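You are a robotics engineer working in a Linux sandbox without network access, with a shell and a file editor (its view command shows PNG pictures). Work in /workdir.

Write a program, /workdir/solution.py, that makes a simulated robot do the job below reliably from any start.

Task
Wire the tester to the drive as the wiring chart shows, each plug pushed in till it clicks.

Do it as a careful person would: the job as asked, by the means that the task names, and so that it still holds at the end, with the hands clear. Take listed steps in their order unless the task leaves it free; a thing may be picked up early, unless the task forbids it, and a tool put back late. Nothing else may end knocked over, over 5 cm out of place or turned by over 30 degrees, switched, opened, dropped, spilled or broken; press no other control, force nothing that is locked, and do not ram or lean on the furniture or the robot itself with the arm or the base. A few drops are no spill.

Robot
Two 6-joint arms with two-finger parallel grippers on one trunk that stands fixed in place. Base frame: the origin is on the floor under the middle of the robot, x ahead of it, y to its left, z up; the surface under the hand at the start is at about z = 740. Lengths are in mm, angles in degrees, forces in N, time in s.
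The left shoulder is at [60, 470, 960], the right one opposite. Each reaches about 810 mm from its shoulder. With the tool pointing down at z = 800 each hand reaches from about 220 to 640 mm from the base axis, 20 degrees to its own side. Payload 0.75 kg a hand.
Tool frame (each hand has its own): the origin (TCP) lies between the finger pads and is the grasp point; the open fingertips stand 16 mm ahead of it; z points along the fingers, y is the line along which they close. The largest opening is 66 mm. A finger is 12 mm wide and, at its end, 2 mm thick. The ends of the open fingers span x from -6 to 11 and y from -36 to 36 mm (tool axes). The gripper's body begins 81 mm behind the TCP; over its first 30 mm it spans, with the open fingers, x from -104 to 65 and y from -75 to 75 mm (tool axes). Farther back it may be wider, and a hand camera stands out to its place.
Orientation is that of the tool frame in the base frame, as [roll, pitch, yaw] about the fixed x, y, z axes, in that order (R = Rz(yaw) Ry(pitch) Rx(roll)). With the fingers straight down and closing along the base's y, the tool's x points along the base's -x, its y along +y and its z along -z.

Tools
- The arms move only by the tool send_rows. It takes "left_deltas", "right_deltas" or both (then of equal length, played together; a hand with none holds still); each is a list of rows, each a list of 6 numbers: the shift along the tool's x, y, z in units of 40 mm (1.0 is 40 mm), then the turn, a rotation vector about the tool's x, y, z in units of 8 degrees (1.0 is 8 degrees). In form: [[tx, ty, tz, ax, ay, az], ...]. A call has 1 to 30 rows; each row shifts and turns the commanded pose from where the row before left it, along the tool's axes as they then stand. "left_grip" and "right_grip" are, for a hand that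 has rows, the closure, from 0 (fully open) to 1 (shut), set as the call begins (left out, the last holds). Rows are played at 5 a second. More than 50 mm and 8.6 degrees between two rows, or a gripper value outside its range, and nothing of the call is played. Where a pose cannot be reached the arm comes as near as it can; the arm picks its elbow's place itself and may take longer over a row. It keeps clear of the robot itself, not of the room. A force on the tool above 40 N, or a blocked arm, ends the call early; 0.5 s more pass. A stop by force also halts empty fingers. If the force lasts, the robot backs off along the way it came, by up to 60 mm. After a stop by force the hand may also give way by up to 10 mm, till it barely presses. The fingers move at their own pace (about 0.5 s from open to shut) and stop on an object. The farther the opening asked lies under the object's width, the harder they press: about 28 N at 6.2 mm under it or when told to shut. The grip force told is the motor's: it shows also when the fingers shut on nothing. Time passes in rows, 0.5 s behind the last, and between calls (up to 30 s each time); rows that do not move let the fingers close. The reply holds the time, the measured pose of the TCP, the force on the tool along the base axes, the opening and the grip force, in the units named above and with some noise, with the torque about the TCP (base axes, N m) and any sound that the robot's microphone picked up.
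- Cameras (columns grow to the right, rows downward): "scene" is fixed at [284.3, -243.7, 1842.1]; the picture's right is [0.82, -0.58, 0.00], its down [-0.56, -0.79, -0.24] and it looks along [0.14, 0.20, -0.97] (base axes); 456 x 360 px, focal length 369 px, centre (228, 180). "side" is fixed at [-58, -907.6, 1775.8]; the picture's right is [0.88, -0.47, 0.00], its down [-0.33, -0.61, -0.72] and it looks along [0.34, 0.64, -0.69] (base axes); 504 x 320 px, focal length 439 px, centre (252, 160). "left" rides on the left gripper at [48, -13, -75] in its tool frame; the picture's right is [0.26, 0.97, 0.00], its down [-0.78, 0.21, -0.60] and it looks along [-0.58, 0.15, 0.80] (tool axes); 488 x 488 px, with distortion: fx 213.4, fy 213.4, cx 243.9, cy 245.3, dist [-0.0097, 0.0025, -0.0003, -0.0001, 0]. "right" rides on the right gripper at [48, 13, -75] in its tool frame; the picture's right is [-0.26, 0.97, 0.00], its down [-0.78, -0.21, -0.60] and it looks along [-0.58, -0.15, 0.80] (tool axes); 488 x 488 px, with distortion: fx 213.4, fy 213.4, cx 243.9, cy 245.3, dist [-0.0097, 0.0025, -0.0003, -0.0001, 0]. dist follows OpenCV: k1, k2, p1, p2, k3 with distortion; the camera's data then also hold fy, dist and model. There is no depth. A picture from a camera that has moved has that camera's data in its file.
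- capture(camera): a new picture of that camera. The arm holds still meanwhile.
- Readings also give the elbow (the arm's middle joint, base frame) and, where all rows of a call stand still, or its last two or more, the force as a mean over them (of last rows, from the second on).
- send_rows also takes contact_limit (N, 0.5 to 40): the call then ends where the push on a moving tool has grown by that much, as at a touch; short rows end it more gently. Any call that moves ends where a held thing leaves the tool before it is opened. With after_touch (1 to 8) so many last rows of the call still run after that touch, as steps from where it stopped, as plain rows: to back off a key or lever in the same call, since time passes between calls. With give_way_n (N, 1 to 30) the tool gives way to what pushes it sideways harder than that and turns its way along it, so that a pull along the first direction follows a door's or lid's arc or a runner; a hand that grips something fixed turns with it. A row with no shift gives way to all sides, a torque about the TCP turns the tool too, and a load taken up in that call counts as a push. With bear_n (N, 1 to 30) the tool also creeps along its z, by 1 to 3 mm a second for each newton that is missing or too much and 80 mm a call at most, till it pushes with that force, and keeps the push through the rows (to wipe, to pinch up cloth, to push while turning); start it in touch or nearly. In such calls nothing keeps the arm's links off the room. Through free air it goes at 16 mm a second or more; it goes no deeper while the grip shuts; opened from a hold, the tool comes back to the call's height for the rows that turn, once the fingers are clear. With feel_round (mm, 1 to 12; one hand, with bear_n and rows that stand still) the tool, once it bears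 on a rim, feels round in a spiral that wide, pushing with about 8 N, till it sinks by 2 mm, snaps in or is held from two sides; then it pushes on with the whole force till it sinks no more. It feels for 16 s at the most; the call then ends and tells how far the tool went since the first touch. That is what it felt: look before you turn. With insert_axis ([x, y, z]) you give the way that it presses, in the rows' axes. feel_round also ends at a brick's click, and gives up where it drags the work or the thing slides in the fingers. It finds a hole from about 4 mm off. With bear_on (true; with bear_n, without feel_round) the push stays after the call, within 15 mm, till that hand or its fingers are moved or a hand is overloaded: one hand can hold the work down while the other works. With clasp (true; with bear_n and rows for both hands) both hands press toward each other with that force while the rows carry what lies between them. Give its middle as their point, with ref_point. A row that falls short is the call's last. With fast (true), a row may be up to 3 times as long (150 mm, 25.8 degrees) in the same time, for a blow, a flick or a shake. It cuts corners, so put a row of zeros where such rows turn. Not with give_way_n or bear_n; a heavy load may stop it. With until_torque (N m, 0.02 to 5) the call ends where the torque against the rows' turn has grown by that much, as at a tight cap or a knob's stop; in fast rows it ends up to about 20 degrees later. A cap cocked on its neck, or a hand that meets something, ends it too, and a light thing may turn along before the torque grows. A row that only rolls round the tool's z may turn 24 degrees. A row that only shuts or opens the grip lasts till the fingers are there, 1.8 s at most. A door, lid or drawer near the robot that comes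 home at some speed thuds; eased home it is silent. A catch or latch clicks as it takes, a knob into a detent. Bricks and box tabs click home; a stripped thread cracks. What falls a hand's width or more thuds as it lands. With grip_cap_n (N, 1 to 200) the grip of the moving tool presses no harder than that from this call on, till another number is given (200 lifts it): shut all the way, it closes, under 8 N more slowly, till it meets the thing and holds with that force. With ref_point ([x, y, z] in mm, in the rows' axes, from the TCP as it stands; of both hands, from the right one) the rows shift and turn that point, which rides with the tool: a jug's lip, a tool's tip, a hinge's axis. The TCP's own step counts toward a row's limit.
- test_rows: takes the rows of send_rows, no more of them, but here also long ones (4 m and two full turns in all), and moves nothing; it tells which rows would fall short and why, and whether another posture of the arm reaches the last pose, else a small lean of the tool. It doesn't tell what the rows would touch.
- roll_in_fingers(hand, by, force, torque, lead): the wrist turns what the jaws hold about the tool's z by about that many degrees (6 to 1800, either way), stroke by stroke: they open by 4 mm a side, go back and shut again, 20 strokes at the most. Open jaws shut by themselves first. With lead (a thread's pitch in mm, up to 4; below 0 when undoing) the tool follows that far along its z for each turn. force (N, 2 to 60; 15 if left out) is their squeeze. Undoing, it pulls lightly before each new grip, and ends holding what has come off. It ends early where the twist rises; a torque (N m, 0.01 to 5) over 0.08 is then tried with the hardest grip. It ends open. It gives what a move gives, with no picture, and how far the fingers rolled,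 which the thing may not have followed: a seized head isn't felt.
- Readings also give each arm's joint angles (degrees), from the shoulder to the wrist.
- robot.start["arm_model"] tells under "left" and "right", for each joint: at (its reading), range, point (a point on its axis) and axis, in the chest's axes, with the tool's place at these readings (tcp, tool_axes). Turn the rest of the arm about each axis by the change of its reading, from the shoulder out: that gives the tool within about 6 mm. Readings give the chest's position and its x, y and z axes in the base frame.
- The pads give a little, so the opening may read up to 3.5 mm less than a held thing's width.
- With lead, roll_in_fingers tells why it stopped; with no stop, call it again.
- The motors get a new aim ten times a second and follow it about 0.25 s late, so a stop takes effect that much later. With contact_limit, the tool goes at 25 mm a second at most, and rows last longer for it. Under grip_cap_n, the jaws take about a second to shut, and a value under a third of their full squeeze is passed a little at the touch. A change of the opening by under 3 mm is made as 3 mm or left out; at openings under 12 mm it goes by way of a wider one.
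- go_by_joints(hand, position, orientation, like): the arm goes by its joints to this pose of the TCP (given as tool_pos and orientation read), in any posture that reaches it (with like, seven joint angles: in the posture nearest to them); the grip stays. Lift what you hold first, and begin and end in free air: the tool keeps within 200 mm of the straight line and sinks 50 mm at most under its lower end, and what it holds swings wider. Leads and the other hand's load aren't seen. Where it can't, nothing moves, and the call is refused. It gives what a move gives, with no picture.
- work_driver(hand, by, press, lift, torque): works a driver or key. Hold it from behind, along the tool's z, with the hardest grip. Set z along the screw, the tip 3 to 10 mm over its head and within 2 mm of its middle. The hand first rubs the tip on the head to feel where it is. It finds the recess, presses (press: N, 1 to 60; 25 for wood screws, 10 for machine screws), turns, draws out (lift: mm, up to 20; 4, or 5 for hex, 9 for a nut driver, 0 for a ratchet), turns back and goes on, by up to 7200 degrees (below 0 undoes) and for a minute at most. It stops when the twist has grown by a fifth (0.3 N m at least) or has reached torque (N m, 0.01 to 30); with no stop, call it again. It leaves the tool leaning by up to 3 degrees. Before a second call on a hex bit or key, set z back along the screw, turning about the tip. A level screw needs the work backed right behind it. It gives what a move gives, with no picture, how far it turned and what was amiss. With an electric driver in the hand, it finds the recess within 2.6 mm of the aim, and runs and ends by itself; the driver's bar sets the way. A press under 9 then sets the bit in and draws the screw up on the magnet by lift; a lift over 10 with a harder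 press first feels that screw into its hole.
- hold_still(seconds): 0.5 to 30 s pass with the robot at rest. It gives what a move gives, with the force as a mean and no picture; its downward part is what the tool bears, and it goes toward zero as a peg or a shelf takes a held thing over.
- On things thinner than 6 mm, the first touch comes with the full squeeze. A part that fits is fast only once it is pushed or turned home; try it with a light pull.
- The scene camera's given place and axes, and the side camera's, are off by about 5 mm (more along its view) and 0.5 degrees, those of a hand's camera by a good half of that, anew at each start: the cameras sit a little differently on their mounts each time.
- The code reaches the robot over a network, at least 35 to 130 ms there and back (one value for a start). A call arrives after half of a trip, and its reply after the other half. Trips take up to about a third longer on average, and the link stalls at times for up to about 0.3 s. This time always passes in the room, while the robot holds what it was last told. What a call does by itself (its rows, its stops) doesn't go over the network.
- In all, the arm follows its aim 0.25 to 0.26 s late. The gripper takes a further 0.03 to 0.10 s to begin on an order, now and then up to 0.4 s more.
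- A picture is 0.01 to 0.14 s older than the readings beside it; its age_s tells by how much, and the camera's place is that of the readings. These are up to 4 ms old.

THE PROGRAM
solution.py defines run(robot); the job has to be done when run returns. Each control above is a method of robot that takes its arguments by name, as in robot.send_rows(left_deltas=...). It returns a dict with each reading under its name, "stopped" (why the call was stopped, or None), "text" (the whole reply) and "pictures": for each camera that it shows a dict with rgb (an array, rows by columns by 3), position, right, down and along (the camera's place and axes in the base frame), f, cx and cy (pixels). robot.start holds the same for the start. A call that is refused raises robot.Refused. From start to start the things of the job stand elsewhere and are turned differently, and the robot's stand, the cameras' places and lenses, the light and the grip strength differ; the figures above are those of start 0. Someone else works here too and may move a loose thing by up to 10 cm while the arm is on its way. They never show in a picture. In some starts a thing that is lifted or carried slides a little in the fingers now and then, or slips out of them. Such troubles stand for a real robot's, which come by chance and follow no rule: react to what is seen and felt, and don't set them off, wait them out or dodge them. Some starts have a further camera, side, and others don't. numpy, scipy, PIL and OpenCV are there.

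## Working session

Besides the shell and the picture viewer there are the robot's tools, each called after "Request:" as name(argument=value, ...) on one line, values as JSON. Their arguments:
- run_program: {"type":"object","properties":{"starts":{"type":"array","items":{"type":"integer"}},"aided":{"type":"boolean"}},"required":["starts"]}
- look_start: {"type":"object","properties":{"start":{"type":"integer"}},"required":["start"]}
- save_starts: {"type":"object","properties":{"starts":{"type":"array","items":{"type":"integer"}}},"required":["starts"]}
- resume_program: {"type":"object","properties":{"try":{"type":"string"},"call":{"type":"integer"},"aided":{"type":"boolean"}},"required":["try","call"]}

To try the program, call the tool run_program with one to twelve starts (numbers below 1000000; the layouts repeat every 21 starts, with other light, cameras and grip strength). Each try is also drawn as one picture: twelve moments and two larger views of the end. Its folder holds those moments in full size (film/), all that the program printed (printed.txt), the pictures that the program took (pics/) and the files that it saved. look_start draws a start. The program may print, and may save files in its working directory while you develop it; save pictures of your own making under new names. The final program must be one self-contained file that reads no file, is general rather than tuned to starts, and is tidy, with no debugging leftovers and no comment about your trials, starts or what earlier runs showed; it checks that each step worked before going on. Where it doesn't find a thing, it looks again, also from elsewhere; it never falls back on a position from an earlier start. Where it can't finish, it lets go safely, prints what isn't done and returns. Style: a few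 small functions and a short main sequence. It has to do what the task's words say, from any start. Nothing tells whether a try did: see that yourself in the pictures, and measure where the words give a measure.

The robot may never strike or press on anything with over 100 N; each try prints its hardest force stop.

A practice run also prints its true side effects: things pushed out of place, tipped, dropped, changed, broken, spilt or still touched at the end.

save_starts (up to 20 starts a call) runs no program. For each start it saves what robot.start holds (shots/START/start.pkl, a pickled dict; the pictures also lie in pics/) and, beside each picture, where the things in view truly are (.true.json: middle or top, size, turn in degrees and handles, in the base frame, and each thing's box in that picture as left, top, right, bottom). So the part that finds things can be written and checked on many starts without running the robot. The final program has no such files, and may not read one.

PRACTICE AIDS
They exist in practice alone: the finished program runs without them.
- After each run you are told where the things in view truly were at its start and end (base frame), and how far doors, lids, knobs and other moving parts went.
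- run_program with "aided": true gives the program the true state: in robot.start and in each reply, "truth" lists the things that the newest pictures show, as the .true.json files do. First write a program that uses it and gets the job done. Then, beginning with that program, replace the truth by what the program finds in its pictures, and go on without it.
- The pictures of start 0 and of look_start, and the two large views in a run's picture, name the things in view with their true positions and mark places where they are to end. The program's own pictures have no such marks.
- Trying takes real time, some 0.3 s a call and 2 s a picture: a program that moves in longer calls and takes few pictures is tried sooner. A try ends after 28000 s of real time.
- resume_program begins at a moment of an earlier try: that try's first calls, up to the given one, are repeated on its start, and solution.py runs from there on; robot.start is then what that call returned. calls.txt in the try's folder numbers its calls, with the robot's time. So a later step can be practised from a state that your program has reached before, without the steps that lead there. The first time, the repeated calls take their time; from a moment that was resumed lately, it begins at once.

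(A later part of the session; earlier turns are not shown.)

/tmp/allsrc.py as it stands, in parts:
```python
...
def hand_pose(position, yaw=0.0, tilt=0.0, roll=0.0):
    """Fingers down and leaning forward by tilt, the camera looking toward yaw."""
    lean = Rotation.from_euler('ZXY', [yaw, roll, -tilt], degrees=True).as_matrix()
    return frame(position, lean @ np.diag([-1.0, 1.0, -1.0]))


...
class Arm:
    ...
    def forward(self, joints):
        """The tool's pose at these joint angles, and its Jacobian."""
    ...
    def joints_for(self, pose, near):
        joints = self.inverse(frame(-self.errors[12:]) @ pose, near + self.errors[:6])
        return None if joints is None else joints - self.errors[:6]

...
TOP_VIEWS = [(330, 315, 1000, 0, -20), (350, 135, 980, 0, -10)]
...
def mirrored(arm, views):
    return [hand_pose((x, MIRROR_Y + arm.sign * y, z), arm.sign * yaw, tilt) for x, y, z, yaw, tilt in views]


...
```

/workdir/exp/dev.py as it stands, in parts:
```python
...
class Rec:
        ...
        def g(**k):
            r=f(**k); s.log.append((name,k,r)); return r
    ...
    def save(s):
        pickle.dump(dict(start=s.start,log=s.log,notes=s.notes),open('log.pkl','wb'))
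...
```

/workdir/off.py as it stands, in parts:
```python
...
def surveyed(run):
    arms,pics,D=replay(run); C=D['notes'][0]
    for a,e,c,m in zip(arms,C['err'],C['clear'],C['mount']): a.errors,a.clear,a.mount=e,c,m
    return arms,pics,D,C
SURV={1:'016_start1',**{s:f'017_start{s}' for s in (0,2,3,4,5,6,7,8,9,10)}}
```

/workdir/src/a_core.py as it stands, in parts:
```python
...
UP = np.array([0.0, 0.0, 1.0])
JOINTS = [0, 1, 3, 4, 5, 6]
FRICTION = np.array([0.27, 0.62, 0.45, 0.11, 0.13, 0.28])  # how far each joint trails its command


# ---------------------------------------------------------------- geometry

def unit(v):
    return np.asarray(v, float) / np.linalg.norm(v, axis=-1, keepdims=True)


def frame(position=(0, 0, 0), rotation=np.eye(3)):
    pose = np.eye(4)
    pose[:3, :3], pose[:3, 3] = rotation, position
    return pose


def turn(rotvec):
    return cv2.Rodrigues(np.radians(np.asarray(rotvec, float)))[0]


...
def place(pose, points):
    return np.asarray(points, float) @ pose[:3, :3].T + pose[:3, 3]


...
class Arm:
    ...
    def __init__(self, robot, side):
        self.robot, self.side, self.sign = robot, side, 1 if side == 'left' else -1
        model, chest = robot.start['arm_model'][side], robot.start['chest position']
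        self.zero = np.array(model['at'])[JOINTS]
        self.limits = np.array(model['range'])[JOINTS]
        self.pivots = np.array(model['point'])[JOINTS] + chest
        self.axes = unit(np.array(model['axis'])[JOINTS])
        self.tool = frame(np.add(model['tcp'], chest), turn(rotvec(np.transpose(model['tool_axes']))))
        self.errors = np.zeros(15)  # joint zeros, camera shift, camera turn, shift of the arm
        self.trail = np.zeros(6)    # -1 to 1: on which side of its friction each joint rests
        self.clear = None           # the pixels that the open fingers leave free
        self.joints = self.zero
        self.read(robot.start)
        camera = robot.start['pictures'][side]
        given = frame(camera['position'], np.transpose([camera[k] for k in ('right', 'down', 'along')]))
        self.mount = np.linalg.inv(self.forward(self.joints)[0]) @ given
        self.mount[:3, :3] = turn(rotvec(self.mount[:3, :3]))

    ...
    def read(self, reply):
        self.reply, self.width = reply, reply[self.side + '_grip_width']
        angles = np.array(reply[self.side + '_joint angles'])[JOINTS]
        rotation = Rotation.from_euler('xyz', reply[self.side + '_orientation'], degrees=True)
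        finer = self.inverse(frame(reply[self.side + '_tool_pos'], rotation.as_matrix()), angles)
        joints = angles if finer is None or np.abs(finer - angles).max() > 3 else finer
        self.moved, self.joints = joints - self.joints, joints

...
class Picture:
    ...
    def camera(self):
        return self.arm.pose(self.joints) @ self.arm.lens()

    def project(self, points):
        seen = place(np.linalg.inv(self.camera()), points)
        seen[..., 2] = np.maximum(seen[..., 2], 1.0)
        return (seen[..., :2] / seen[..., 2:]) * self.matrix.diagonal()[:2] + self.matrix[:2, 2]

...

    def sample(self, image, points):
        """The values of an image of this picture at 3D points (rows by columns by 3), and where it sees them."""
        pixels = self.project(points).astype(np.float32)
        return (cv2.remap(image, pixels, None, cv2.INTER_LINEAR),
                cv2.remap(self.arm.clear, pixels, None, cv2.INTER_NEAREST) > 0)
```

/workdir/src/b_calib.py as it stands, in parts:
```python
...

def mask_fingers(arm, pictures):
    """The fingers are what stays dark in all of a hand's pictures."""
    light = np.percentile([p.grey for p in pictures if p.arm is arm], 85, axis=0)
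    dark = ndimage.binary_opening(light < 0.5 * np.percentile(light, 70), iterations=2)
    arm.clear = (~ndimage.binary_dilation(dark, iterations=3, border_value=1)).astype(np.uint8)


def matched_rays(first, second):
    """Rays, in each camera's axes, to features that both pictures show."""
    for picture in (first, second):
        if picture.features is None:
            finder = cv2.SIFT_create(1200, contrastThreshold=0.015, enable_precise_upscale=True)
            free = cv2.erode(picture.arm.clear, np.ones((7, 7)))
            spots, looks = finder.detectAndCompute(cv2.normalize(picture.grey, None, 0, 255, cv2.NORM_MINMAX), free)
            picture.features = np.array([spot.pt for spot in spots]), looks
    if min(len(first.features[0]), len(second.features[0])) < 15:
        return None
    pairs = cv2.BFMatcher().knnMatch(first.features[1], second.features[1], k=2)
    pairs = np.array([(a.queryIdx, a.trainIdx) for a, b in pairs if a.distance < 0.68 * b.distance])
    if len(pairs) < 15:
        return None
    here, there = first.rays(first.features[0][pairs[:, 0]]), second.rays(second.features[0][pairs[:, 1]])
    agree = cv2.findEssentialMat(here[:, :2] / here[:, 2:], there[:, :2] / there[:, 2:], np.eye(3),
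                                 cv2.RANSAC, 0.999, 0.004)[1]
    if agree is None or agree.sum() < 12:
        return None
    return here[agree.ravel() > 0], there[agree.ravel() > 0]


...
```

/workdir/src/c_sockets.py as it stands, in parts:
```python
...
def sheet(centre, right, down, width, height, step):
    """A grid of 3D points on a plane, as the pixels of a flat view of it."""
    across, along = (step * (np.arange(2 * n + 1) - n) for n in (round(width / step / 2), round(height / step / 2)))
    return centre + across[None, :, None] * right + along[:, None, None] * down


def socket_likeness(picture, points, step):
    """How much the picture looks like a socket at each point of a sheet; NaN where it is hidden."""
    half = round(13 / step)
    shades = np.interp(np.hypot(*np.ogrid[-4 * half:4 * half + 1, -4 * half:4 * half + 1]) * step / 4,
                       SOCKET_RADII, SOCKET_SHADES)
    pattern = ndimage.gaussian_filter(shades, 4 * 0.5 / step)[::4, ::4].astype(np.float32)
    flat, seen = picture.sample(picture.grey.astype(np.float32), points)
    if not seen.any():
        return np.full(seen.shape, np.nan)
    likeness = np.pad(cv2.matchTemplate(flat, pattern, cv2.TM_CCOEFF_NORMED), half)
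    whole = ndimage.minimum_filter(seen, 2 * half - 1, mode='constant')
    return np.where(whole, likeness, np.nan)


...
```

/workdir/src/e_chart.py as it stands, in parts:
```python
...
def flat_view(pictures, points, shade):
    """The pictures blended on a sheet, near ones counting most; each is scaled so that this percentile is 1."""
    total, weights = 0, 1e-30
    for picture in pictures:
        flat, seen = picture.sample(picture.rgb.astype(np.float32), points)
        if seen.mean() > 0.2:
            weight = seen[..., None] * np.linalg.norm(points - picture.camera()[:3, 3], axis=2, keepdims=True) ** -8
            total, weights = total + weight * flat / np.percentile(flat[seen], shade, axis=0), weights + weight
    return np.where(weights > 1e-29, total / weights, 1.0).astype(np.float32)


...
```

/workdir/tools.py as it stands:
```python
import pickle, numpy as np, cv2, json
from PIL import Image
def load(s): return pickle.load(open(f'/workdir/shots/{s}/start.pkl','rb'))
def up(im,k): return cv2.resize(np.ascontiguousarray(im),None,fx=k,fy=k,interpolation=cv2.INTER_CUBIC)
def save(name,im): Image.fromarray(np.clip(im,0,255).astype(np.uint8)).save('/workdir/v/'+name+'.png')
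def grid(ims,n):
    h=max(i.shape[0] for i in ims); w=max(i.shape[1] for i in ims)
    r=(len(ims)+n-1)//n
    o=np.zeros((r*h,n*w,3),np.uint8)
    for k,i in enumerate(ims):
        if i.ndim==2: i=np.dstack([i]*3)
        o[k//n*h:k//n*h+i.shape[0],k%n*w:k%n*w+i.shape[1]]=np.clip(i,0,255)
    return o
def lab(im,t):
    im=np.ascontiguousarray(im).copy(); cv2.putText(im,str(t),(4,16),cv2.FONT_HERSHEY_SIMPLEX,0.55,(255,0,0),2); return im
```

View /workdir/v/a.png

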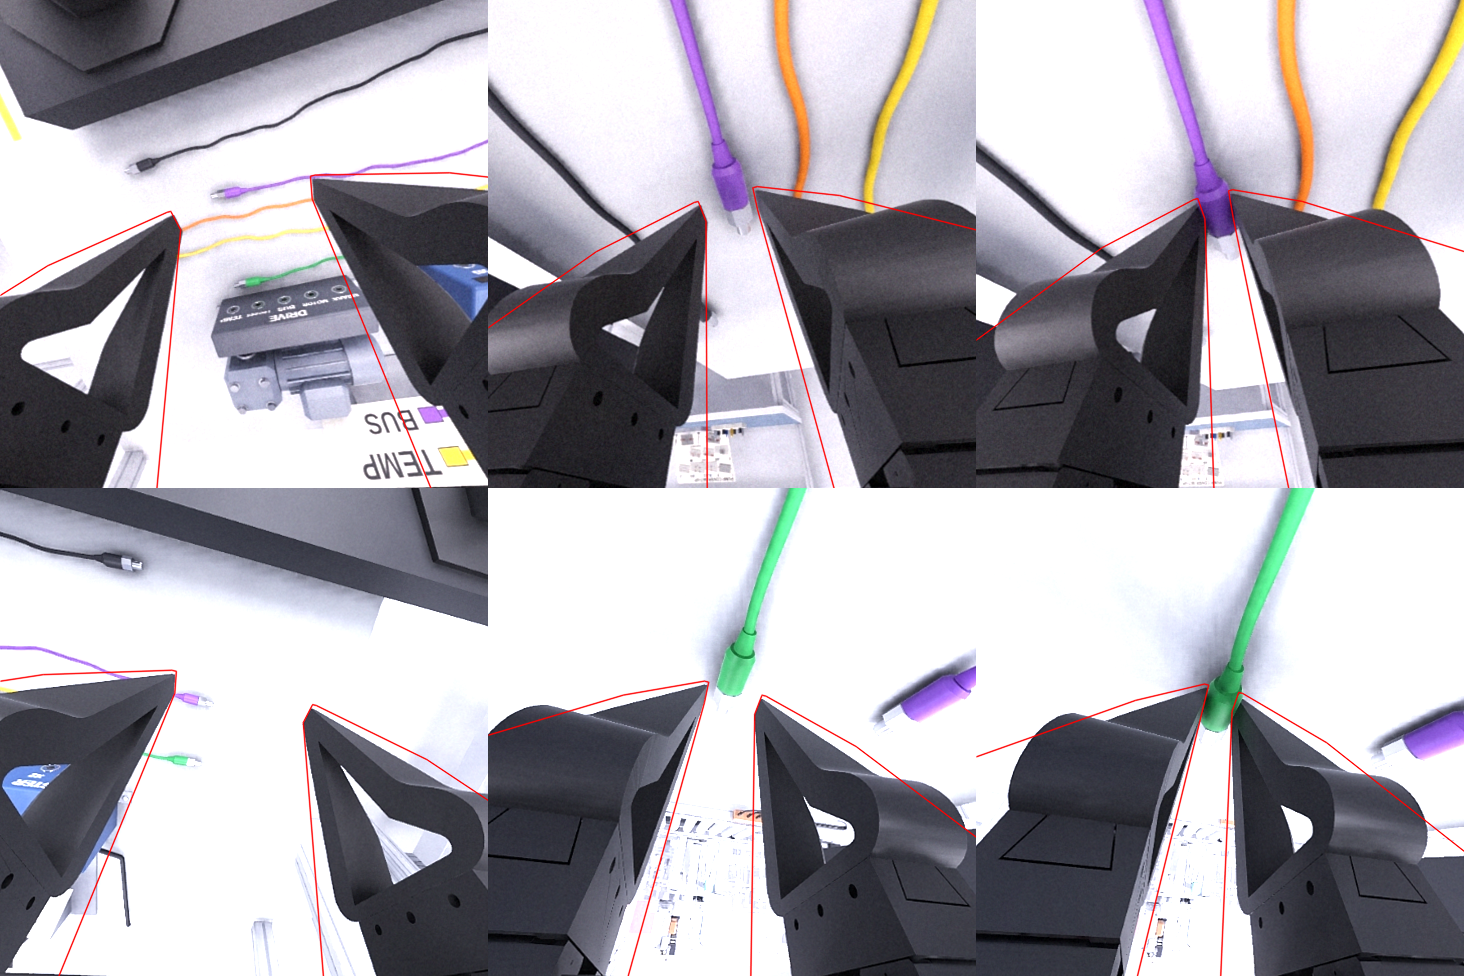

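```bash
cd /workdir; python3 - <<'E'
s=open('src/a_core.py').read()
s=s.replace("        self.clear = None           # the pixels that the open fingers leave free\n","")
s=s.replace('''FRICTION = np.array([0.27, 0.62, 0.45, 0.11, 0.13, 0.28])  # how far each joint trails its command
''','''FRICTION = np.array([0.27, 0.62, 0.45, 0.11, 0.13, 0.28])  # how far each joint trails its command
# Corners of a finger in the tool frame, y counted from its pad.
FINGER = np.array([(x, y, z) for z, xs, ys in [(16, (-2, 9), (0, 2)), (-30, (-19, 21), (2.6, 19)),
                                               (-62, (-30, 22), (4.5, 28)), (-75, (-45, 22), (5, 45))]
                   for x in xs for y in ys])
''')
s=s.replace('''    def sample(self, image, points):
        """The values of an image of this picture at 3D points (rows by columns by 3), and where it sees them."""
        pixels = self.project(points).astype(np.float32)
        return (cv2.remap(image, pixels, None, cv2.INTER_LINEAR),
                cv2.remap(self.arm.clear, pixels, None, cv2.INTER_NEAREST) > 0)''','''    def clear(self, margin=2):
        """The pixels that the fingers leave free."""
        clear = np.ones(self.grey.shape, np.uint8)
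        for side in (-1, 1):
            corners = place(self.arm.pose(self.joints), (FINGER + [0, self.width / 2 + 0.5, 0]) * [1, side, 1])
            cv2.fillConvexPoly(clear, cv2.convexHull(np.int32(self.project(corners).round())), 0)
        return cv2.erode(clear, np.ones((2 * margin + 1, 2 * margin + 1)), borderValue=0)

    def sample(self, image, points):
        """The values of an image of this picture at 3D points (rows by columns by 3), and where it sees them."""
        pixels = self.project(points).astype(np.float32)
        return (cv2.remap(image.astype(np.float32), pixels, None, cv2.INTER_LINEAR),
                cv2.remap(self.clear(), pixels, None, cv2.INTER_NEAREST) > 0)''')
open('src/a_core.py','w').write(s)
s=open('src/b_calib.py').read()
a=s.index('def mask_fingers'); b=s.index('def matched_rays')
s=s[:a]+s[b:]
s=s.replace("            free = cv2.erode(picture.arm.clear, np.ones((7, 7)))\n","").replace("""cv2.normalize(picture.grey, None, 0, 255, cv2.NORM_MINMAX), free)""","""cv2.normalize(picture.grey, None, 0, 255, cv2.NORM_MINMAX),
                                                   picture.clear(7))""")
open('src/b_calib.py','w').write(s)
for f in ('src/c_sockets.py','src/e_chart.py'):
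    s=open(f).read().replace(".grey.astype(np.float32)",".grey").replace(".rgb.astype(np.float32)",".rgb"); open(f,'w').write(s)
s=open('src/d_survey.py').read().replace("        mask_fingers(arm, pictures)\n",""); open('src/d_survey.py','w').write(s)
E
cat > src/f_plugs.py <<'E'


# ---------------------------------------------------------------- plugs

# A plug's pose has its origin in the middle of the coloured barrel and its x axis toward the tip.
TIP = 32.0
LYING = 7.4  # height of the axis of a plug that lies on the table
# The plug as cylinders (from x, to x, radius): metal nose and nut, coloured barrel, shoulder, boot and cable.
PARTS = np.array([(23, 32, 4.4), (11, 23, 7.0), (-11.5, 11, 7.3), (-14.5, -11, 6.0), (-20, -14, 4.2),
                  (-25, -20, 3.5), (-45, -25, 2.5)])


def is_black(colour):
    return np.ptp(colour) < 0.15


def colour_share(rgb, seen, colour):
    """From 0 to 1: how much of each pixel has a lead's colour. The lighter pixels are taken for the table."""
    light = rgb[seen][np.argsort(rgb[seen].min(1))]
    shade = rgb / np.median(light[len(light) // 2:], axis=0)
    tint, own = shade - shade.mean(-1, keepdims=True), colour - colour.mean()
    strength = np.linalg.norm(tint, axis=-1) + 1e-6
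    if is_black(colour):
        return np.clip((0.8 - shade.max(-1)) / 0.35, 0, 1) * np.clip(3 - strength / 0.05, 0, 1)
    off_hue = np.degrees(np.arccos(np.clip(tint @ unit(own) / strength, -1, 1)))
    return np.clip(1.3 * strength / np.linalg.norm(own) - 0.1, 0, 1) * np.clip((21 - off_hue) / 8, 0, 1)


def passes_by(plug, eye, rays):
    """How far each ray from the eye passes outside each part of a plug."""
    eye, rays = place(np.linalg.inv(plug), eye), rays @ plug[:3, :3]
    slant = np.hypot(rays[:, 1], rays[:, 2]) + 1e-6
    aside = abs(eye[1] * rays[:, 2] - eye[2] * rays[:, 1]) / slant
    along = eye[0] - rays[:, 0] * (rays[:, 1:] @ eye[1:]) / slant ** 2
    first, last, radius = PARTS.T[..., None]
    chord = np.sqrt(np.maximum(radius ** 2 - aside ** 2, 0)) * abs(rays[:, 0])
    return np.maximum(aside - radius, (abs(along - (first + last) / 2) - (last - first) / 2) * slant - chord)


class Patch:
    """The pixels of a picture round a point where a plug of some colour may be."""

    def __init__(self, picture, centre, colour):
        camera, self.metal = picture.camera(), 0.4 * is_black(colour)
        self.eye = camera[:3, 3]
        self.pixel = np.linalg.norm(centre - self.eye) / picture.matrix[0, 0]
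        pixels = np.argwhere(picture.clear())
        pixels = pixels[np.linalg.norm(pixels - picture.project(centre)[::-1], axis=1) < 44 / self.pixel]
        self.rays = picture.rays(pixels[:, ::-1]) @ camera[:3, :3].T
        rgb = picture.rgb[tuple(pixels.T)].astype(float)
        self.share = colour_share(rgb, np.ones(len(rgb), bool), colour) if len(rgb) else np.zeros(0)

    def expected(self, plug, swell=0.0):
        """The share that each pixel would have with the plug at this pose, and how far it lies off the plug."""
        outside = passes_by(plug, self.eye, self.rays)
        metal, coloured = (0.5 - 0.5 * np.tanh(part.min(0) / self.pixel - swell) for part in np.split(outside, [2]))
        return np.maximum(coloured, self.metal * metal), outside.min(0)


def fit_plug(patches, guess, spread):
    """The pose near guess (spread: shift along and turn about its axes) that fits the patches, and how well."""
    def pose(change):
        return guess @ frame(change[:3] * spread[:3], turn(change[3:6] * spread[3:]))

    def misses(change):
        return np.concatenate([p.expected(pose(change), 0.5 * change[6])[0] - p.share for p in patches] + [change])

    change = least_squares(misses, np.zeros(7), diff_step=1e-3, x_scale=1.0, max_nfev=25).x
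    expected, outside = np.hstack([p.expected(pose(change), 0.5 * change[6]) for p in patches])
    miss = (expected - np.concatenate([p.share for p in patches]))[outside < 4]
    return pose(change), 1 - (miss ** 2).sum() / ((expected ** 2).sum() + 1e-6)


def lying_plug(patch, centre):
    """The plug that lies near a point, whichever way it points, and how well it fits."""
    turns = [frame(centre, turn(yaw * UP)) @ frame([2, 0, 0]) for yaw in range(0, 360, 15)]
    turns.sort(key=lambda plug: ((patch.expected(plug)[0] - patch.share) ** 2).sum())
    other = next(plug for plug in turns if plug[:3, 0] @ turns[0][:3, 0] < 0)
    return max((fit_plug([patch], plug, [4, 4, 0, 0, 0, 12]) for plug in (turns[0], other)), key=lambda fit: fit[1])


def spot_plugs(picture, colour, table):
    """The plugs of one colour that a picture shows on the table, each with how well it fits."""
    points = sheet([400, picture.camera()[1, 3], table + LYING], np.array([0, 1, 0]), np.array([1, 0, 0]), 700, 540, 2)
    flat, seen = picture.sample(picture.rgb, points)
    share = colour_share(flat, seen, colour) * seen
    blob = ndimage.gaussian_filter(share, 2.2) - ndimage.gaussian_filter(share, 8)
    peaks = (blob == ndimage.maximum_filter(blob, 11)) & (blob > 0.35) & ndimage.binary_erosion(seen, iterations=10)
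    return [lying_plug(Patch(picture, centre, colour), centre) for centre in points[peaks]]
E
sed -i 's/for a,e,c,m in zip(arms,C\[.err.\],C\[.clear.\],C\[.mount.\]): a.errors,a.clear,a.mount=e,c,m/for a,e,m in zip(arms,C["err"],C["mount"]): a.errors,a.mount=e,m/' off.py
cat > /tmp/a.py <<'E'
from off import *
SC=pickle.load(open('scene.pkl','rb'))
names=['orange','green','black','yellow','purple']
yw=lambda P: np.degrees(np.arctan2(P[1,0],P[0,0]))
for s in sorted(SURV):
    arms,pics,D,C=surveyed(SURV[s]); cols=SC[s]['cols']; tz=np.mean(SC[s]['rows'],(0,1))[2]-44
    top=[pics[i] for i in (0,1,11,12)]; t0=time.time()
    S=[[spot_plugs(p,c,tz) for c in cols] for p in top]; t0=time.time()-t0
    TT={}
    for p in top:
        for t in p.truth:
            if 'plug' in t['name']: TT[(t['name'].split()[0],round(t['centre'][1],-1))]=(np.array(t['centre']),t['yaw'])
    o=[]
    for k,nm in enumerate(names):
        al=[(q,P[:3,3],yw(P)) for sp in S for P,q in sp[k]]; used=set(); w=''
        for (n_,_),(c,y) in TT.items():
            if n_!=nm: continue
            m=[i for i,x in enumerate(al) if np.linalg.norm((x[1]-c)[:2])<22]; used|=set(m)
            m=sorted(m,key=lambda i:-al[i][0])
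            w+=' '+('%.2f@%d'%(al[m[0]][0],al[m[0]][2])+('!' if any(abs((al[i][2]-al[m[0]][2]+180)%360-180)>30 for i in m) else '') if m else 'MISS%s'%c[:2])
        f=[al[i] for i in range(len(al)) if i not in used]
        if f: b=max(f,key=lambda x:x[0]); w+=' f%.2f'%b[0]+(str(b[1][:2].round()) if b[0]>0.6 else '')
        o.append(nm[:2]+w)
    print(s,'%.1fs'%t0,'|'.join(o))
E
time ./py /tmp/a.py
```

```text
0 5.8s or 0.98@91 0.98@-90 f0.60[ 402. -186.]|gr 0.98@89 0.98@-92 f0.56|bl 0.93@90 0.90@-88 f0.91[ 557. -313.]|ye 0.98@90 0.98@-92 f0.91[ 165. -663.]|pu 0.98@90 0.99@-90 f0.45
1 3.6s or 0.97@57 MISS[ 355. -584.] f0.53|gr 0.97@90 0.98@-91 f0.56|bl 0.88@97 0.94@-86 f0.91[ 506. -274.]|ye 0.98@89 MISS[ 394. -556.] f0.32|pu 0.99@87 0.99@-95
2 4.0s or 0.97@94 0.98@-77 f0.55|gr 0.97@89 0.98@-92 f0.48|bl 0.93@88 0.92@-94 f0.88[ 598. -283.]|ye 0.98@96 0.99@-87 f0.90[ 171. -646.]|pu 0.98@94 0.99@-88 f0.31
3 4.3s or 0.98@89 0.98@-99 f0.55|gr 0.98@96 0.99@-85 f0.50|bl 0.92@84 0.92@-97 f0.93[ 553. -172.]|ye 0.97@128 0.99@-73 f0.90[ 195. -674.]|pu 0.98@86 0.99@-79 f0.38
4 5.3s or 0.97@88 MISS[ 312. -535.] f0.62[334. -62.]|gr 0.98@90 0.98@-92 f0.24|bl 0.91@82 MISS[ 203. -419.] f0.92[ 509. -276.]|ye 0.98@92 0.98@-90 f0.31|pu 0.98@87 0.98@-94
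5 5.4s or 0.95@78 0.97@-93 f0.77[ 364. -466.]|gr 0.98@88 0.98@-92 f0.61[ 512. -357.]|bl 0.92@95 0.94@-85 f0.92[ 557. -412.]|ye 0.98@95 0.99@-85 f0.71[380.  62.]|pu 0.99@102 0.99@-90 f0.54
6 4.6s or 0.97@97 0.97@-108 f0.61[300.  52.]|gr 0.98@94 0.98@-89 f0.61[422.  62.]|bl 0.94@90 0.94@-92 f0.91[ 511. -223.]|ye 0.98@95 0.98@-84 f0.91[ 149. -692.]|pu 0.98@90 MISS[ 353. -551.]
7 5.7s or 0.97@90 0.98@-93 f0.58|gr 0.97@88 0.98@-89 f0.43|bl 0.91@91 0.93@-89 f0.95[199. 159.]|ye 0.97@92 0.99@-95 f0.90[ 193. -678.]|pu 0.98@91 0.99@-89 f0.20
8 5.5s or 0.97@90 0.97@-99 f0.77[350. -60.]|gr 0.98@81 MISS[ 369. -527.] f0.50|bl 0.91@94 0.92@-89 f0.95[ 524. -275.]|ye 0.98@90 0.97@-91 f0.28|pu 0.98@85 0.99@-105 f0.75[ 338. -400.]
9 5.8s or 0.98@94 0.97@-88 f0.61[341. -34.]|gr 0.99@93 0.98@-88 f0.16|bl 0.93@98 0.90@-84 f0.91[ 557. -303.]|ye 0.98@93 0.97@-68 f0.89[ 152. -653.]|pu 0.97@88 0.98@-92 f0.31
10 4.7s or 0.97@90 0.98@-92 f0.45|gr 0.99@94 0.98@-86|bl 0.92@89 0.90@-91 f0.92[ 628. -363.]|ye 0.98@100 0.98@-96 f0.47|pu 0.97@96 0.98@-84 f0.41
real	0m56.636s
user	1m51.432s
sys	0m0.332s
```

```bash
cd /workdir; export OMP_NUM_THREADS=1; python3 - <<'E'
s=open('src/f_plugs.py').read()
s=s.replace("[p.expected(pose(change), 0.5 * change[6]) for p in patches]","[p.expected(pose(change)) for p in patches]").replace("[outside < 4]","[outside < 5]")
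open('src/f_plugs.py','w').write(s)
E
./py /tmp/a.py; cat py
cat > /tmp/b.py <<'E'
from off import *
arms,pics,D,C=surveyed(SURV[1])
pts=sheet([380,-65,747],np.array([0,1,0]),np.array([1,0,0]),1250,420,5)
def cover(arm,v):
    P=mirrored(arm,[v])[0]; j=arm.joints_for(P,arm.zero)
    if j is None or (j<arm.limits[:,0]+5).any() or (j>arm.limits[:,1]-5).any() or j[4]<15: return None
    p=pics[0 if arm.sign>0 else 11]; p.joints=j
    seen=p.sample(p.grey,pts)[1]; d=pts-p.camera()[:3,3]
    return ndimage.binary_erosion(seen,iterations=6,border_value=1)*(np.linalg.norm(d,axis=2)<430)
cands=[(x,y,z,yaw,t) for x in (300,360,420) for y in (60,140,220,300,380,460) for z in (980,1030) for yaw in (0,) for t in (-20,-5,10)]
cov={}
for v in cands:
    c=[cover(a,v) for a in arms]
    if all(x is not None for x in c): cov[v]=(c[0]|c[1])>0
keys=list(cov); print(len(keys))
M=np.array([cov[k].ravel() for k in keys]).astype(np.float32)
best=[]
for i,k in itertools.combinations(range(len(keys)),2):
    rest=1-np.maximum(M[i],M[k]); g=M@rest; m=g.argmax(); best.append(((rest.sum()-g[m])/M.shape[1],tuple(sorted((keys[i],keys[k],keys[m])))))
for b in sorted(set(best))[:6]: print(b)
print('two',1-(cov.get((330,315,1000,0,-20),0)|(cover(arms[0],TOP_VIEWS[0])|cover(arms[1],TOP_VIEWS[0])|cover(arms[0],TOP_VIEWS[1])|cover(arms[1],TOP_VIEWS[1]))).mean())
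b=sorted(set(best))[0][1]; save('a',up(np.dstack([cov[k]*255. for k in b]),4))
E
./py /tmp/b.py
```

```text
0 5.3s or 0.91@91 0.92@-89 f0.62[389.  35.]|gr 0.92@89 0.91@-92 f0.63[ 470. -307.]|bl 0.88@90 0.83@-88 f0.71[619.  91.]|ye 0.92@90 0.94@-92 f0.91[ 165. -663.]|pu 0.96@90 0.96@-90 f0.56
1 3.2s or 0.91@57 MISS[ 355. -584.] f0.60|gr 0.95@90 0.93@-91 f0.63[466.  28.]|bl 0.75@100 0.94@-86 f0.50|ye 0.96@89 MISS[ 394. -556.] f0.44|pu 0.98@86 0.98@-95
2 3.6s or 0.93@93 0.86@-77 f0.60[397.  32.]|gr 0.93@89 0.96@-92 f0.58|bl 0.92@88 0.91@-94 f0.69[ 201. -289.]|ye 0.96@96 0.97@-87 f0.90[ 171. -646.]|pu 0.96@94 0.95@-88 f0.45
3 4.1s or 0.94@89 0.95@-98 f0.60|gr 0.97@96 0.99@-85 f0.58|bl 0.91@84 0.92@-97 f0.70[619.  22.]|ye 0.95@128 0.95@-73 f0.90[ 195. -674.]|pu 0.96@86 0.97@-79 f0.50
4 5.5s or 0.92@88 MISS[ 312. -535.] f0.61[336. -33.]|gr 0.97@90 0.94@-92 f0.42|bl 0.89@82 MISS[ 203. -419.] f0.75[ 211. -382.]|ye 0.97@92 0.97@-90 f0.48|pu 0.97@87 0.97@-94
5 5.5s or 0.83@78 0.95@-93 f0.76[ 364. -466.]|gr 0.96@88 0.93@-92 f0.67[ 512. -357.]|bl 0.91@95 0.93@-85 f0.53|ye 0.97@95 0.96@-85 f0.57|pu 0.96@102 0.95@-90 f0.58
6 4.6s or 0.95@97 0.96@-108 f0.62[ 329. -110.]|gr 0.95@94 0.98@-89 f0.63[422.  62.]|bl 0.68@90 0.67@-92! f0.75[ 637. -237.]|ye 0.97@95 0.92@-84 f0.89[ 149. -692.]|pu 0.96@88 MISS[ 353. -551.]
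7 5.5s or 0.95@89 0.95@-92 f0.60|gr 0.94@88 0.92@-89 f0.52|bl 0.90@91 0.92@-89 f0.71[629. -57.]|ye 0.93@92 0.94@-95 f0.90[ 193. -678.]|pu 0.97@91 0.97@-89 f0.40
8 5.4s or 0.94@90 0.95@-97 f0.60|gr 0.97@81 MISS[ 369. -527.] f0.58|bl 0.76@94 0.90@-89 f0.81[220. 123.]|ye 0.98@90 0.94@-91 f0.44|pu 0.98@85 0.98@-104 f0.76[ 338. -400.]
9 5.6s or 0.94@93 0.94@-88 f0.63[341. -34.]|gr 0.97@93 0.96@-88 f0.34|bl 0.64@98 0.84@-84 f0.74[560. 146.]|ye 0.97@93 0.93@-68 f0.89[ 152. -653.]|pu 0.95@88 0.95@-92 f0.45
10 4.6s or 0.96@90 0.96@-92 f0.55|gr 0.98@94 0.97@-86|bl 0.91@89 0.85@-91 f0.67[550.  22.]|ye 0.98@100 0.97@-95 f0.56|pu 0.96@95 0.97@-84 f0.55
#!/bin/bash
cd /workdir; PYTHONPATH=/workdir:$PYTHONPATH exec python3 "$@"
92
(np.float32(0.07827514), ((300, 60, 980, 0, -5), (360, 460, 980, 0, -20), (420, 220, 1030, 0, 10)))
(np.float32(0.08338411), ((360, 140, 980, 0, -20), (360, 300, 980, 0, 10), (360, 460, 980, 0, -20)))
(np.float32(0.085165225), ((360, 140, 980, 0, -20), (360, 460, 980, 0, -20), (420, 300, 980, 0, -5)))
(np.float32(0.085399576), ((360, 140, 980, 0, -20), (360, 460, 980, 0, -20), (420, 220, 980, 0, 10)))
(np.float32(0.08582142), ((360, 140, 980, 0, -20), (360, 460, 980, 0, -20), (420, 220, 1030, 0, 10)))
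(np.float32(0.08586829), ((300, 60, 1030, 0, -5), (360, 460, 980, 0, -20), (420, 220, 1030, 0, 10)))
two 0.3434262948207172
```

```bash
cd /workdir; cat >> off.py <<'E'
def showpatch(picture,centre,colour,plug=None,size=200):
    P=Patch(picture,centre,colour); px=picture.project(P.eye+100*P.rays).round().astype(int)
    c=picture.project(centre).round().astype(int); h=int(44/P.pixel)+1
    def crop(im): 
        im=np.pad(im,((h,h),(h,h))+((0,0),)*(im.ndim-2))[c[1]:c[1]+2*h+1,c[0]:c[0]+2*h+1]
        return cv2.resize(im,(size,size),interpolation=cv2.INTER_NEAREST)
    S=np.zeros(picture.grey.shape+(3,))+[0,0,90]; S[px[:,1],px[:,0]]=P.share[:,None]*255
    if plug is not None: S[px[:,1],px[:,0],0]=P.expected(plug)[0]*255
    return np.vstack([crop(picture.rgb),crop(S)]).astype(np.uint8)
yw=lambda P: np.degrees(np.arctan2(P[1,0],P[0,0]))
names=['orange','green','black','yellow','purple']
E
cat > /tmp/c.py <<'E'
from off import *
SC=pickle.load(open('scene.pkl','rb')); ims=[]
for s,k,idx in ((6,2,(0,11)),(9,2,(0,)),(1,2,(0,)),(8,2,(0,1)),(0,3,(11,)),(5,0,(0,11)),(2,0,(11,12))):
    arms,pics,D,C=surveyed(SURV[s]); cols=SC[s]['cols']; tz=np.mean(SC[s]['rows'],(0,1))[2]-44
    for i in idx:
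        for P,q in sorted(spot_plugs(pics[i],cols[k],tz),key=lambda f:-f[1])[:2]:
            if q>0.62: ims.append(lab(showpatch(pics[i],P[:3,3],cols[k],P,150),f'{s} {q:.2f}'))
save('a',grid(ims,9))
E
rm -f v/a.png; ./py /tmp/c.py
```

```text
(no output)
```

View /workdir/v/a.png

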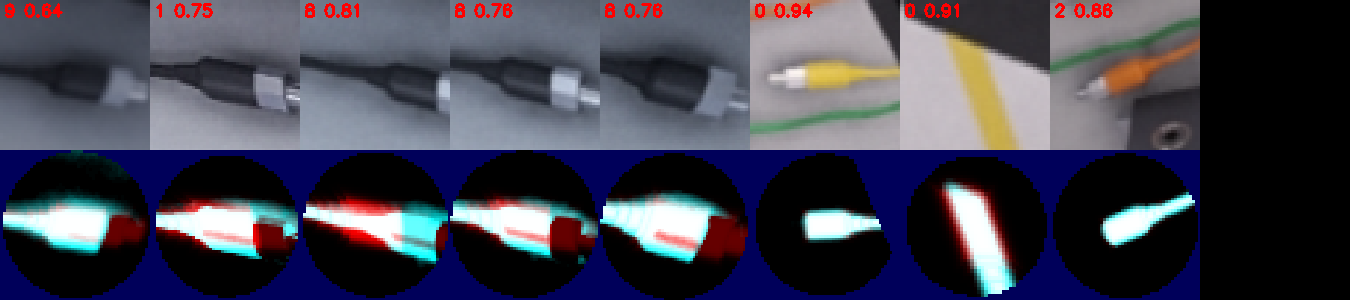

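```bash
cd /workdir; export OMP_NUM_THREADS=1; python3 - <<'E'
s=open('src/f_plugs.py').read()
a=s.index('def colour_share'); b=s.index('def passes_by')
s=s[:a]+'''def colour_share(rgb, seen, colour):
    """From 0 to 1: how much of each pixel has a lead's colour. The lighter pixels are taken for the table."""
    light = rgb[seen][np.argsort(rgb[seen].min(1))]
    shade = rgb / np.median(light[len(light) // 2:], axis=0)
    tint, own = shade - shade.mean(-1, keepdims=True), colour - colour.mean()
    strength = np.linalg.norm(tint, axis=-1) + 1e-6
    if is_black(colour):
        dark = (1 - shade.max(-1)) * np.clip(3 - strength / 0.05, 0, 1)
        return np.clip((dark / np.clip(np.percentile(dark[seen], 97), 0.5, 0.7) - 0.5) / 0.35, 0, 1)
    strength *= np.clip((21 - np.degrees(np.arccos(np.clip(tint @ unit(own) / strength, -1, 1)))) / 8, 0, 1)
    return np.clip(strength / max(np.percentile(strength[seen], 97), np.linalg.norm(own) * 0.8) * 1.25 - 0.1, 0, 1)


'''+s[b:]
a=s.index("        self.pixel = np"); b=s.index("        self.share = ")
s=s[:a]+'''        self.pixel = (centre - self.eye) @ camera[:3, 2] / picture.matrix[0, 0]
        pixels = np.argwhere(picture.clear())
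        rays = picture.rays(pixels[:, ::-1]) @ camera[:3, :3].T
        near = np.linalg.norm(np.cross(rays, centre - self.eye), axis=1) < 42
        self.rays, rgb = rays[near], picture.rgb[tuple(pixels[near].T)].astype(float)
'''+s[b:]
open('src/f_plugs.py','w').write(s)
E
sed -i 's/h=int(44\/P.pixel)+1/h=int(50\/P.pixel)+1/' off.py
./py /tmp/a.py; sed -i 's/(6,2,(0,11))/(6,2,(0,1,11))/' /tmp/c.py; rm -f v/a.png; ./py /tmp/c.py
```

```text
0 8.3s or 0.98@92 0.99@-90 f0.52|gr 0.98@89 0.98@-92 f0.65[ 470. -305.]|bl 0.90@90 0.85@-88 f0.65[620.  19.]|ye 0.98@90 0.99@-92 f0.80[ 166. -663.]|pu 0.99@90 0.99@-90 f0.51
1 6.7s or 0.98@57 MISS[ 355. -584.] f0.43|gr 0.98@90 0.98@-91 f0.64[467.  27.]|bl 0.74@97 0.90@-86 f0.65[ 627. -280.]|ye 0.98@89 MISS[ 394. -556.] f0.48|pu 0.99@87 0.99@-95 f0.43
2 7.5s or 0.98@94 0.99@-77 f0.51|gr 0.97@89 0.98@-92 f0.64[ 500. -230.]|bl 0.90@87 0.91@-92 f0.66[631. 156.]|ye 0.99@96 0.99@-87 f0.80[ 172. -646.]|pu 0.99@93 0.98@-88 f0.46
3 8.3s or 0.99@89 0.99@-99 f0.53|gr 0.98@96 0.98@-85 f0.63[448. 139.]|bl 0.88@84 0.92@-96 f0.63[619.  22.]|ye 0.98@128 0.99@-73 f0.80[ 194. -674.]|pu 0.98@86 0.99@-79 f0.50
4 12.0s or 0.98@88 MISS[ 312. -535.] f0.41|gr 0.98@90 0.98@-91 f0.50|bl 0.90@82 0.85@-99 f0.66[ 583. -154.]|ye 0.98@92 0.99@-90 f0.55|pu 0.99@87 0.99@-94 f0.51
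5 8.7s or 0.93@78 0.99@-93 f0.71[376.  81.]|gr 0.99@89 0.98@-93 f0.58|bl 0.92@94 0.91@-85 f0.30|ye 0.99@96 0.98@-85 f0.48|pu 0.99@102 0.99@-90 f0.59
6 12.2s or 0.98@97 0.98@-108 f0.42|gr 0.98@94 0.98@-89 f0.55|bl 0.76@93 0.86@-91 f0.71[ 638. -240.]|ye 0.99@95 0.97@-84 f0.80[ 148. -692.]|pu 0.99@90 MISS[ 353. -551.] f0.46
7 8.6s or 0.98@90 0.98@-92 f0.42|gr 0.98@88 0.98@-89 f0.50|bl 0.91@91 0.92@-88 f0.65[630.  14.]|ye 0.98@92 0.99@-95 f0.80[ 191. -678.]|pu 0.98@91 0.99@-89 f0.40
8 11.2s or 0.98@90 0.99@-99 f0.60[351. -57.]|gr 0.98@81 MISS[ 369. -527.] f0.63[ 415. -322.]|bl 0.83@94 0.92@-88 f0.61[ 648. -302.]|ye 0.98@90 0.98@-92 f0.49|pu 0.98@85 0.99@-105 f0.55
9 9.4s or 0.98@94 0.99@-88 f0.43|gr 0.98@94 0.99@-88 f0.65[430. 183.]|bl 0.84@97 0.88@-85 f0.70[559. 148.]|ye 0.96@93 0.98@-68 f0.64[402. 138.]|pu 0.97@87 0.97@-92 f0.43
10 11.2s or 0.98@90 0.99@-92 f0.40|gr 0.98@94 0.98@-86 f0.41|bl 0.91@89 0.90@-91 f0.63[550.  22.]|ye 0.99@100 0.98@-96 f0.57|pu 0.98@97 0.99@-84 f0.50
```

View /workdir/v/a.png

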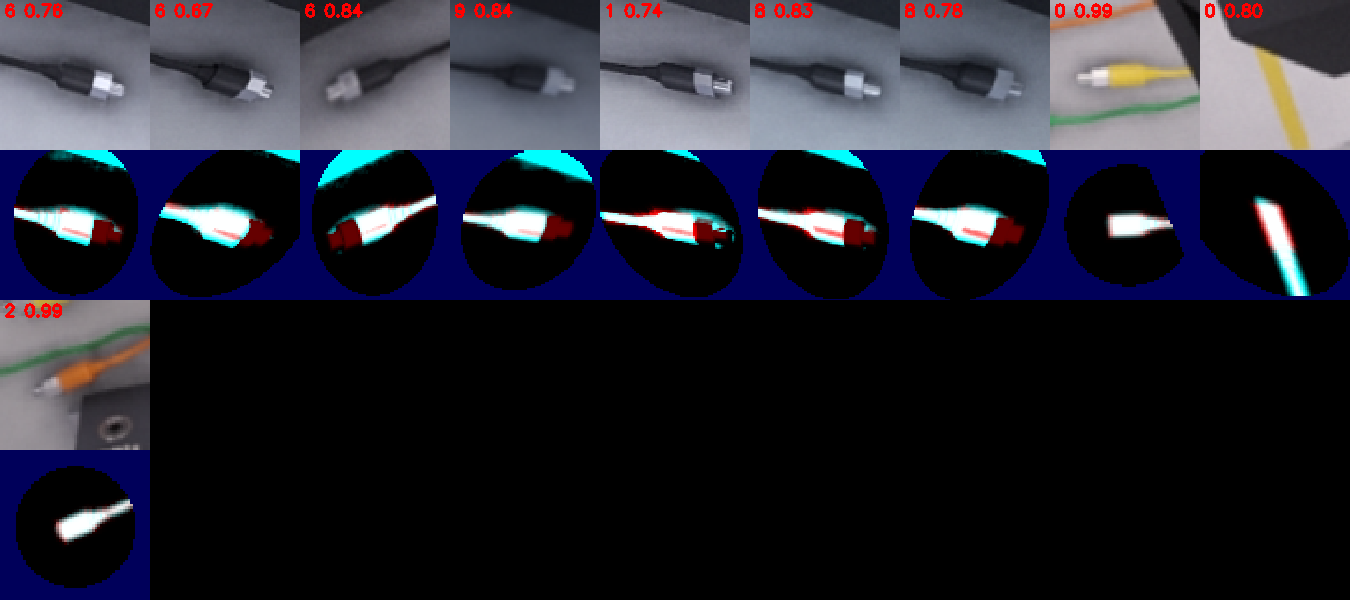

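```bash
cd /workdir; ls shots/12/pics; python3 - <<'E'
import json,glob
for s in (1,12):
  seen=set()
  for f in sorted(glob.glob(f'shots/{s}/pics/*.true.json')):
    for t in json.load(open(f))['things']:
        if ('plug' not in t['name'] and 'lead' not in t['name'] or t['name'].startswith('green')) and (t['name'],str(t['centre'])) not in seen:
            seen.add((t['name'],str(t['centre']))); print(s,str({k:v for k,v in t.items() if k!='box'})[:330])
E
```

```text
000_left.json
000_left.png
000_left.true.json
000_right.json
000_right.png
000_right.true.json
000_scene.json
000_scene.png
000_scene.true.json
000_side.json
000_side.png
000_side.true.json
1 {'name': 'green lead', 'centre': [471.0, -114.0, 743.0], 'corners': [[471.0, -395.0, 748.0], [471.0, 167.0, 747.0], [471.0, 167.0, 747.0], [471.0, -395.0, 748.0]], 'top_z': 748.0}
1 {'name': 'green plug', 'centre': [471.0, 193.0, 747.0], 'size': [15.0, 15.0, 57.0], 'yaw': -179.0, 'tilt': 90, 'foot_top_z': [740.0, 755.0]}
1 {'name': 'green plug', 'centre': [471.0, -422.0, 747.0], 'size': [15.0, 15.0, 57.0], 'yaw': -1.0, 'tilt': 90, 'foot_top_z': [740.0, 755.0]}
12 {'name': 'green lead', 'centre': [399.0, 10.0, 743.0], 'corners': [[422.0, 290.0, 747.0], [422.0, 290.0, 747.0], [375.0, -270.0, 747.0], [375.0, -270.0, 747.0]], 'top_z': 747.0}
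12 {'name': 'green plug', 'centre': [425.0, 317.0, 747.0], 'size': [15.0, 15.0, 57.0], 'yaw': 176.0, 'tilt': 90, 'foot_top_z': [740.0, 755.0]}
12 {'name': 'green plug', 'centre': [373.0, -296.0, 747.0], 'size': [15.0, 15.0, 57.0], 'yaw': -5.0, 'tilt': 90, 'foot_top_z': [740.0, 755.0]}
```

```bash
cd /workdir; export OMP_NUM_THREADS=1; cat > /tmp/b.py <<'E'
from off import *
arms,pics,D,C=surveyed(SURV[1]); L=arms[0]; L.errors*=0
print(L.pivots,L.axes,L.limits,L.zero)
def sv(j):
    J=L.forward(j)[1].copy(); J[:3]/=np.radians(300); return np.linalg.svd(J)[1][-1]
for x,y,yaw,t,r in [(200,400,90,10,0),(200,250,90,20,0),(300,200,90,20,0),(450,200,90,20,0),(550,200,90,20,0),(550,50,90,20,0),(550,50,90,20,15),(550,50,90,20,-15),(550,50,90,5,-15),(550,450,90,20,0),(480,200,0,20,0),(480,0,0,20,0),(530,0,0,20,0),(530,-120,0,20,0),(480,-120,0,20,0),(480,-120,0,20,-20),(480,-120,0,30,-30),(480,-120,0,20,20),(470,450,0,10,0),(470,450,0,20,0),(470,450,0,30,0),(470,300,0,20,0)]:
    P=hand_pose((x,y,760 if yaw else 795),yaw,t,r); s=L.zero+[0,0,0,0,0,yaw]; j=L.joints_for(P,s)
    print((x,y,yaw,t,r),None if j is None else (j.round(),round(sv(j),3)))
E
./py /tmp/b.py
```

```text
[[  60.   469.9  912. ]
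 [  60.   469.9  960.1]
 [ 206.6  232.9 1086. ]
 [ 305.4   73.2 1154.9]
 [ 354.8   -6.7 1189.3]
 [ 353.4   -4.6 1084.6]] [[ 0.    0.   -1.  ]
 [ 0.85  0.53  0.  ]
 [ 0.85  0.53  0.  ]
 [-0.49  0.8  -0.34]
 [ 0.85  0.53 -0.  ]
 [ 0.01 -0.02  1.  ]] [[-175.  175.]
 [-104.   70.]
 [   2.  178.]
 [-175.  175.]
 [-105.  126.]
 [-175.  175.]] [ 58.26  54.45  15.41   0.07 111.51  57.8 ]
(200, 400, 90, 10, 0) (array([ 37.,   8., 158., -22.,  21., 148.]), np.float64(0.185))
(200, 250, 90, 20, 0) (array([ 64.,  24., 127., -12.,  48., 163.]), np.float64(0.45))
(300, 200, 90, 20, 0) (array([ 55.,  34., 105., -13.,  58., 153.]), np.float64(0.429))
(450, 200, 90, 20, 0) (array([ 41.,  49.,  74., -16.,  71., 138.]), np.float64(0.326))
(550, 200, 90, 20, 0) (array([ 35.,  69.,  33., -16.,  90., 126.]), np.float64(0.124))
(550, 50, 90, 20, 0) None
(550, 50, 90, 20, 15) None
(550, 50, 90, 20, -15) None
(550, 50, 90, 5, -15) None
(550, 450, 90, 20, 0) (array([ 10.,  46.,  81., -23.,  59., 113.]), np.float64(0.342))
(480, 200, 0, 20, 0) (array([ 37.,  33.,  97., -21.,  35.,  53.]), np.float64(0.297))
(480, 0, 0, 20, 0) (array([ 53.,  63.,  40., -17.,  67.,  58.]), np.float64(0.161))
(530, 0, 0, 20, 0) None
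(530, -120, 0, 20, 0) None
(480, -120, 0, 20, 0) None
(480, -120, 0, 20, -20) None
(480, -120, 0, 30, -30) (array([ 58.,  70.,  31., -17.,  40.,  75.]), np.float64(0.121))
(480, -120, 0, 20, 20) None
(470, 450, 0, 10, 0) (array([  3.,  23., 114.,  -1.,  33.,   4.]), np.float64(0.301))
(470, 450, 0, 20, 0) (array([  3.,  20., 122.,  -4.,  18.,   7.]), np.float64(0.159))
(470, 450, 0, 30, 0) (array([  4.,  19., 129., -50.,   2.,  53.]), np.float64(0.016))
(470, 300, 0, 20, 0) (array([ 26.,  25., 113., -21.,  25.,  44.]), np.float64(0.217))
```

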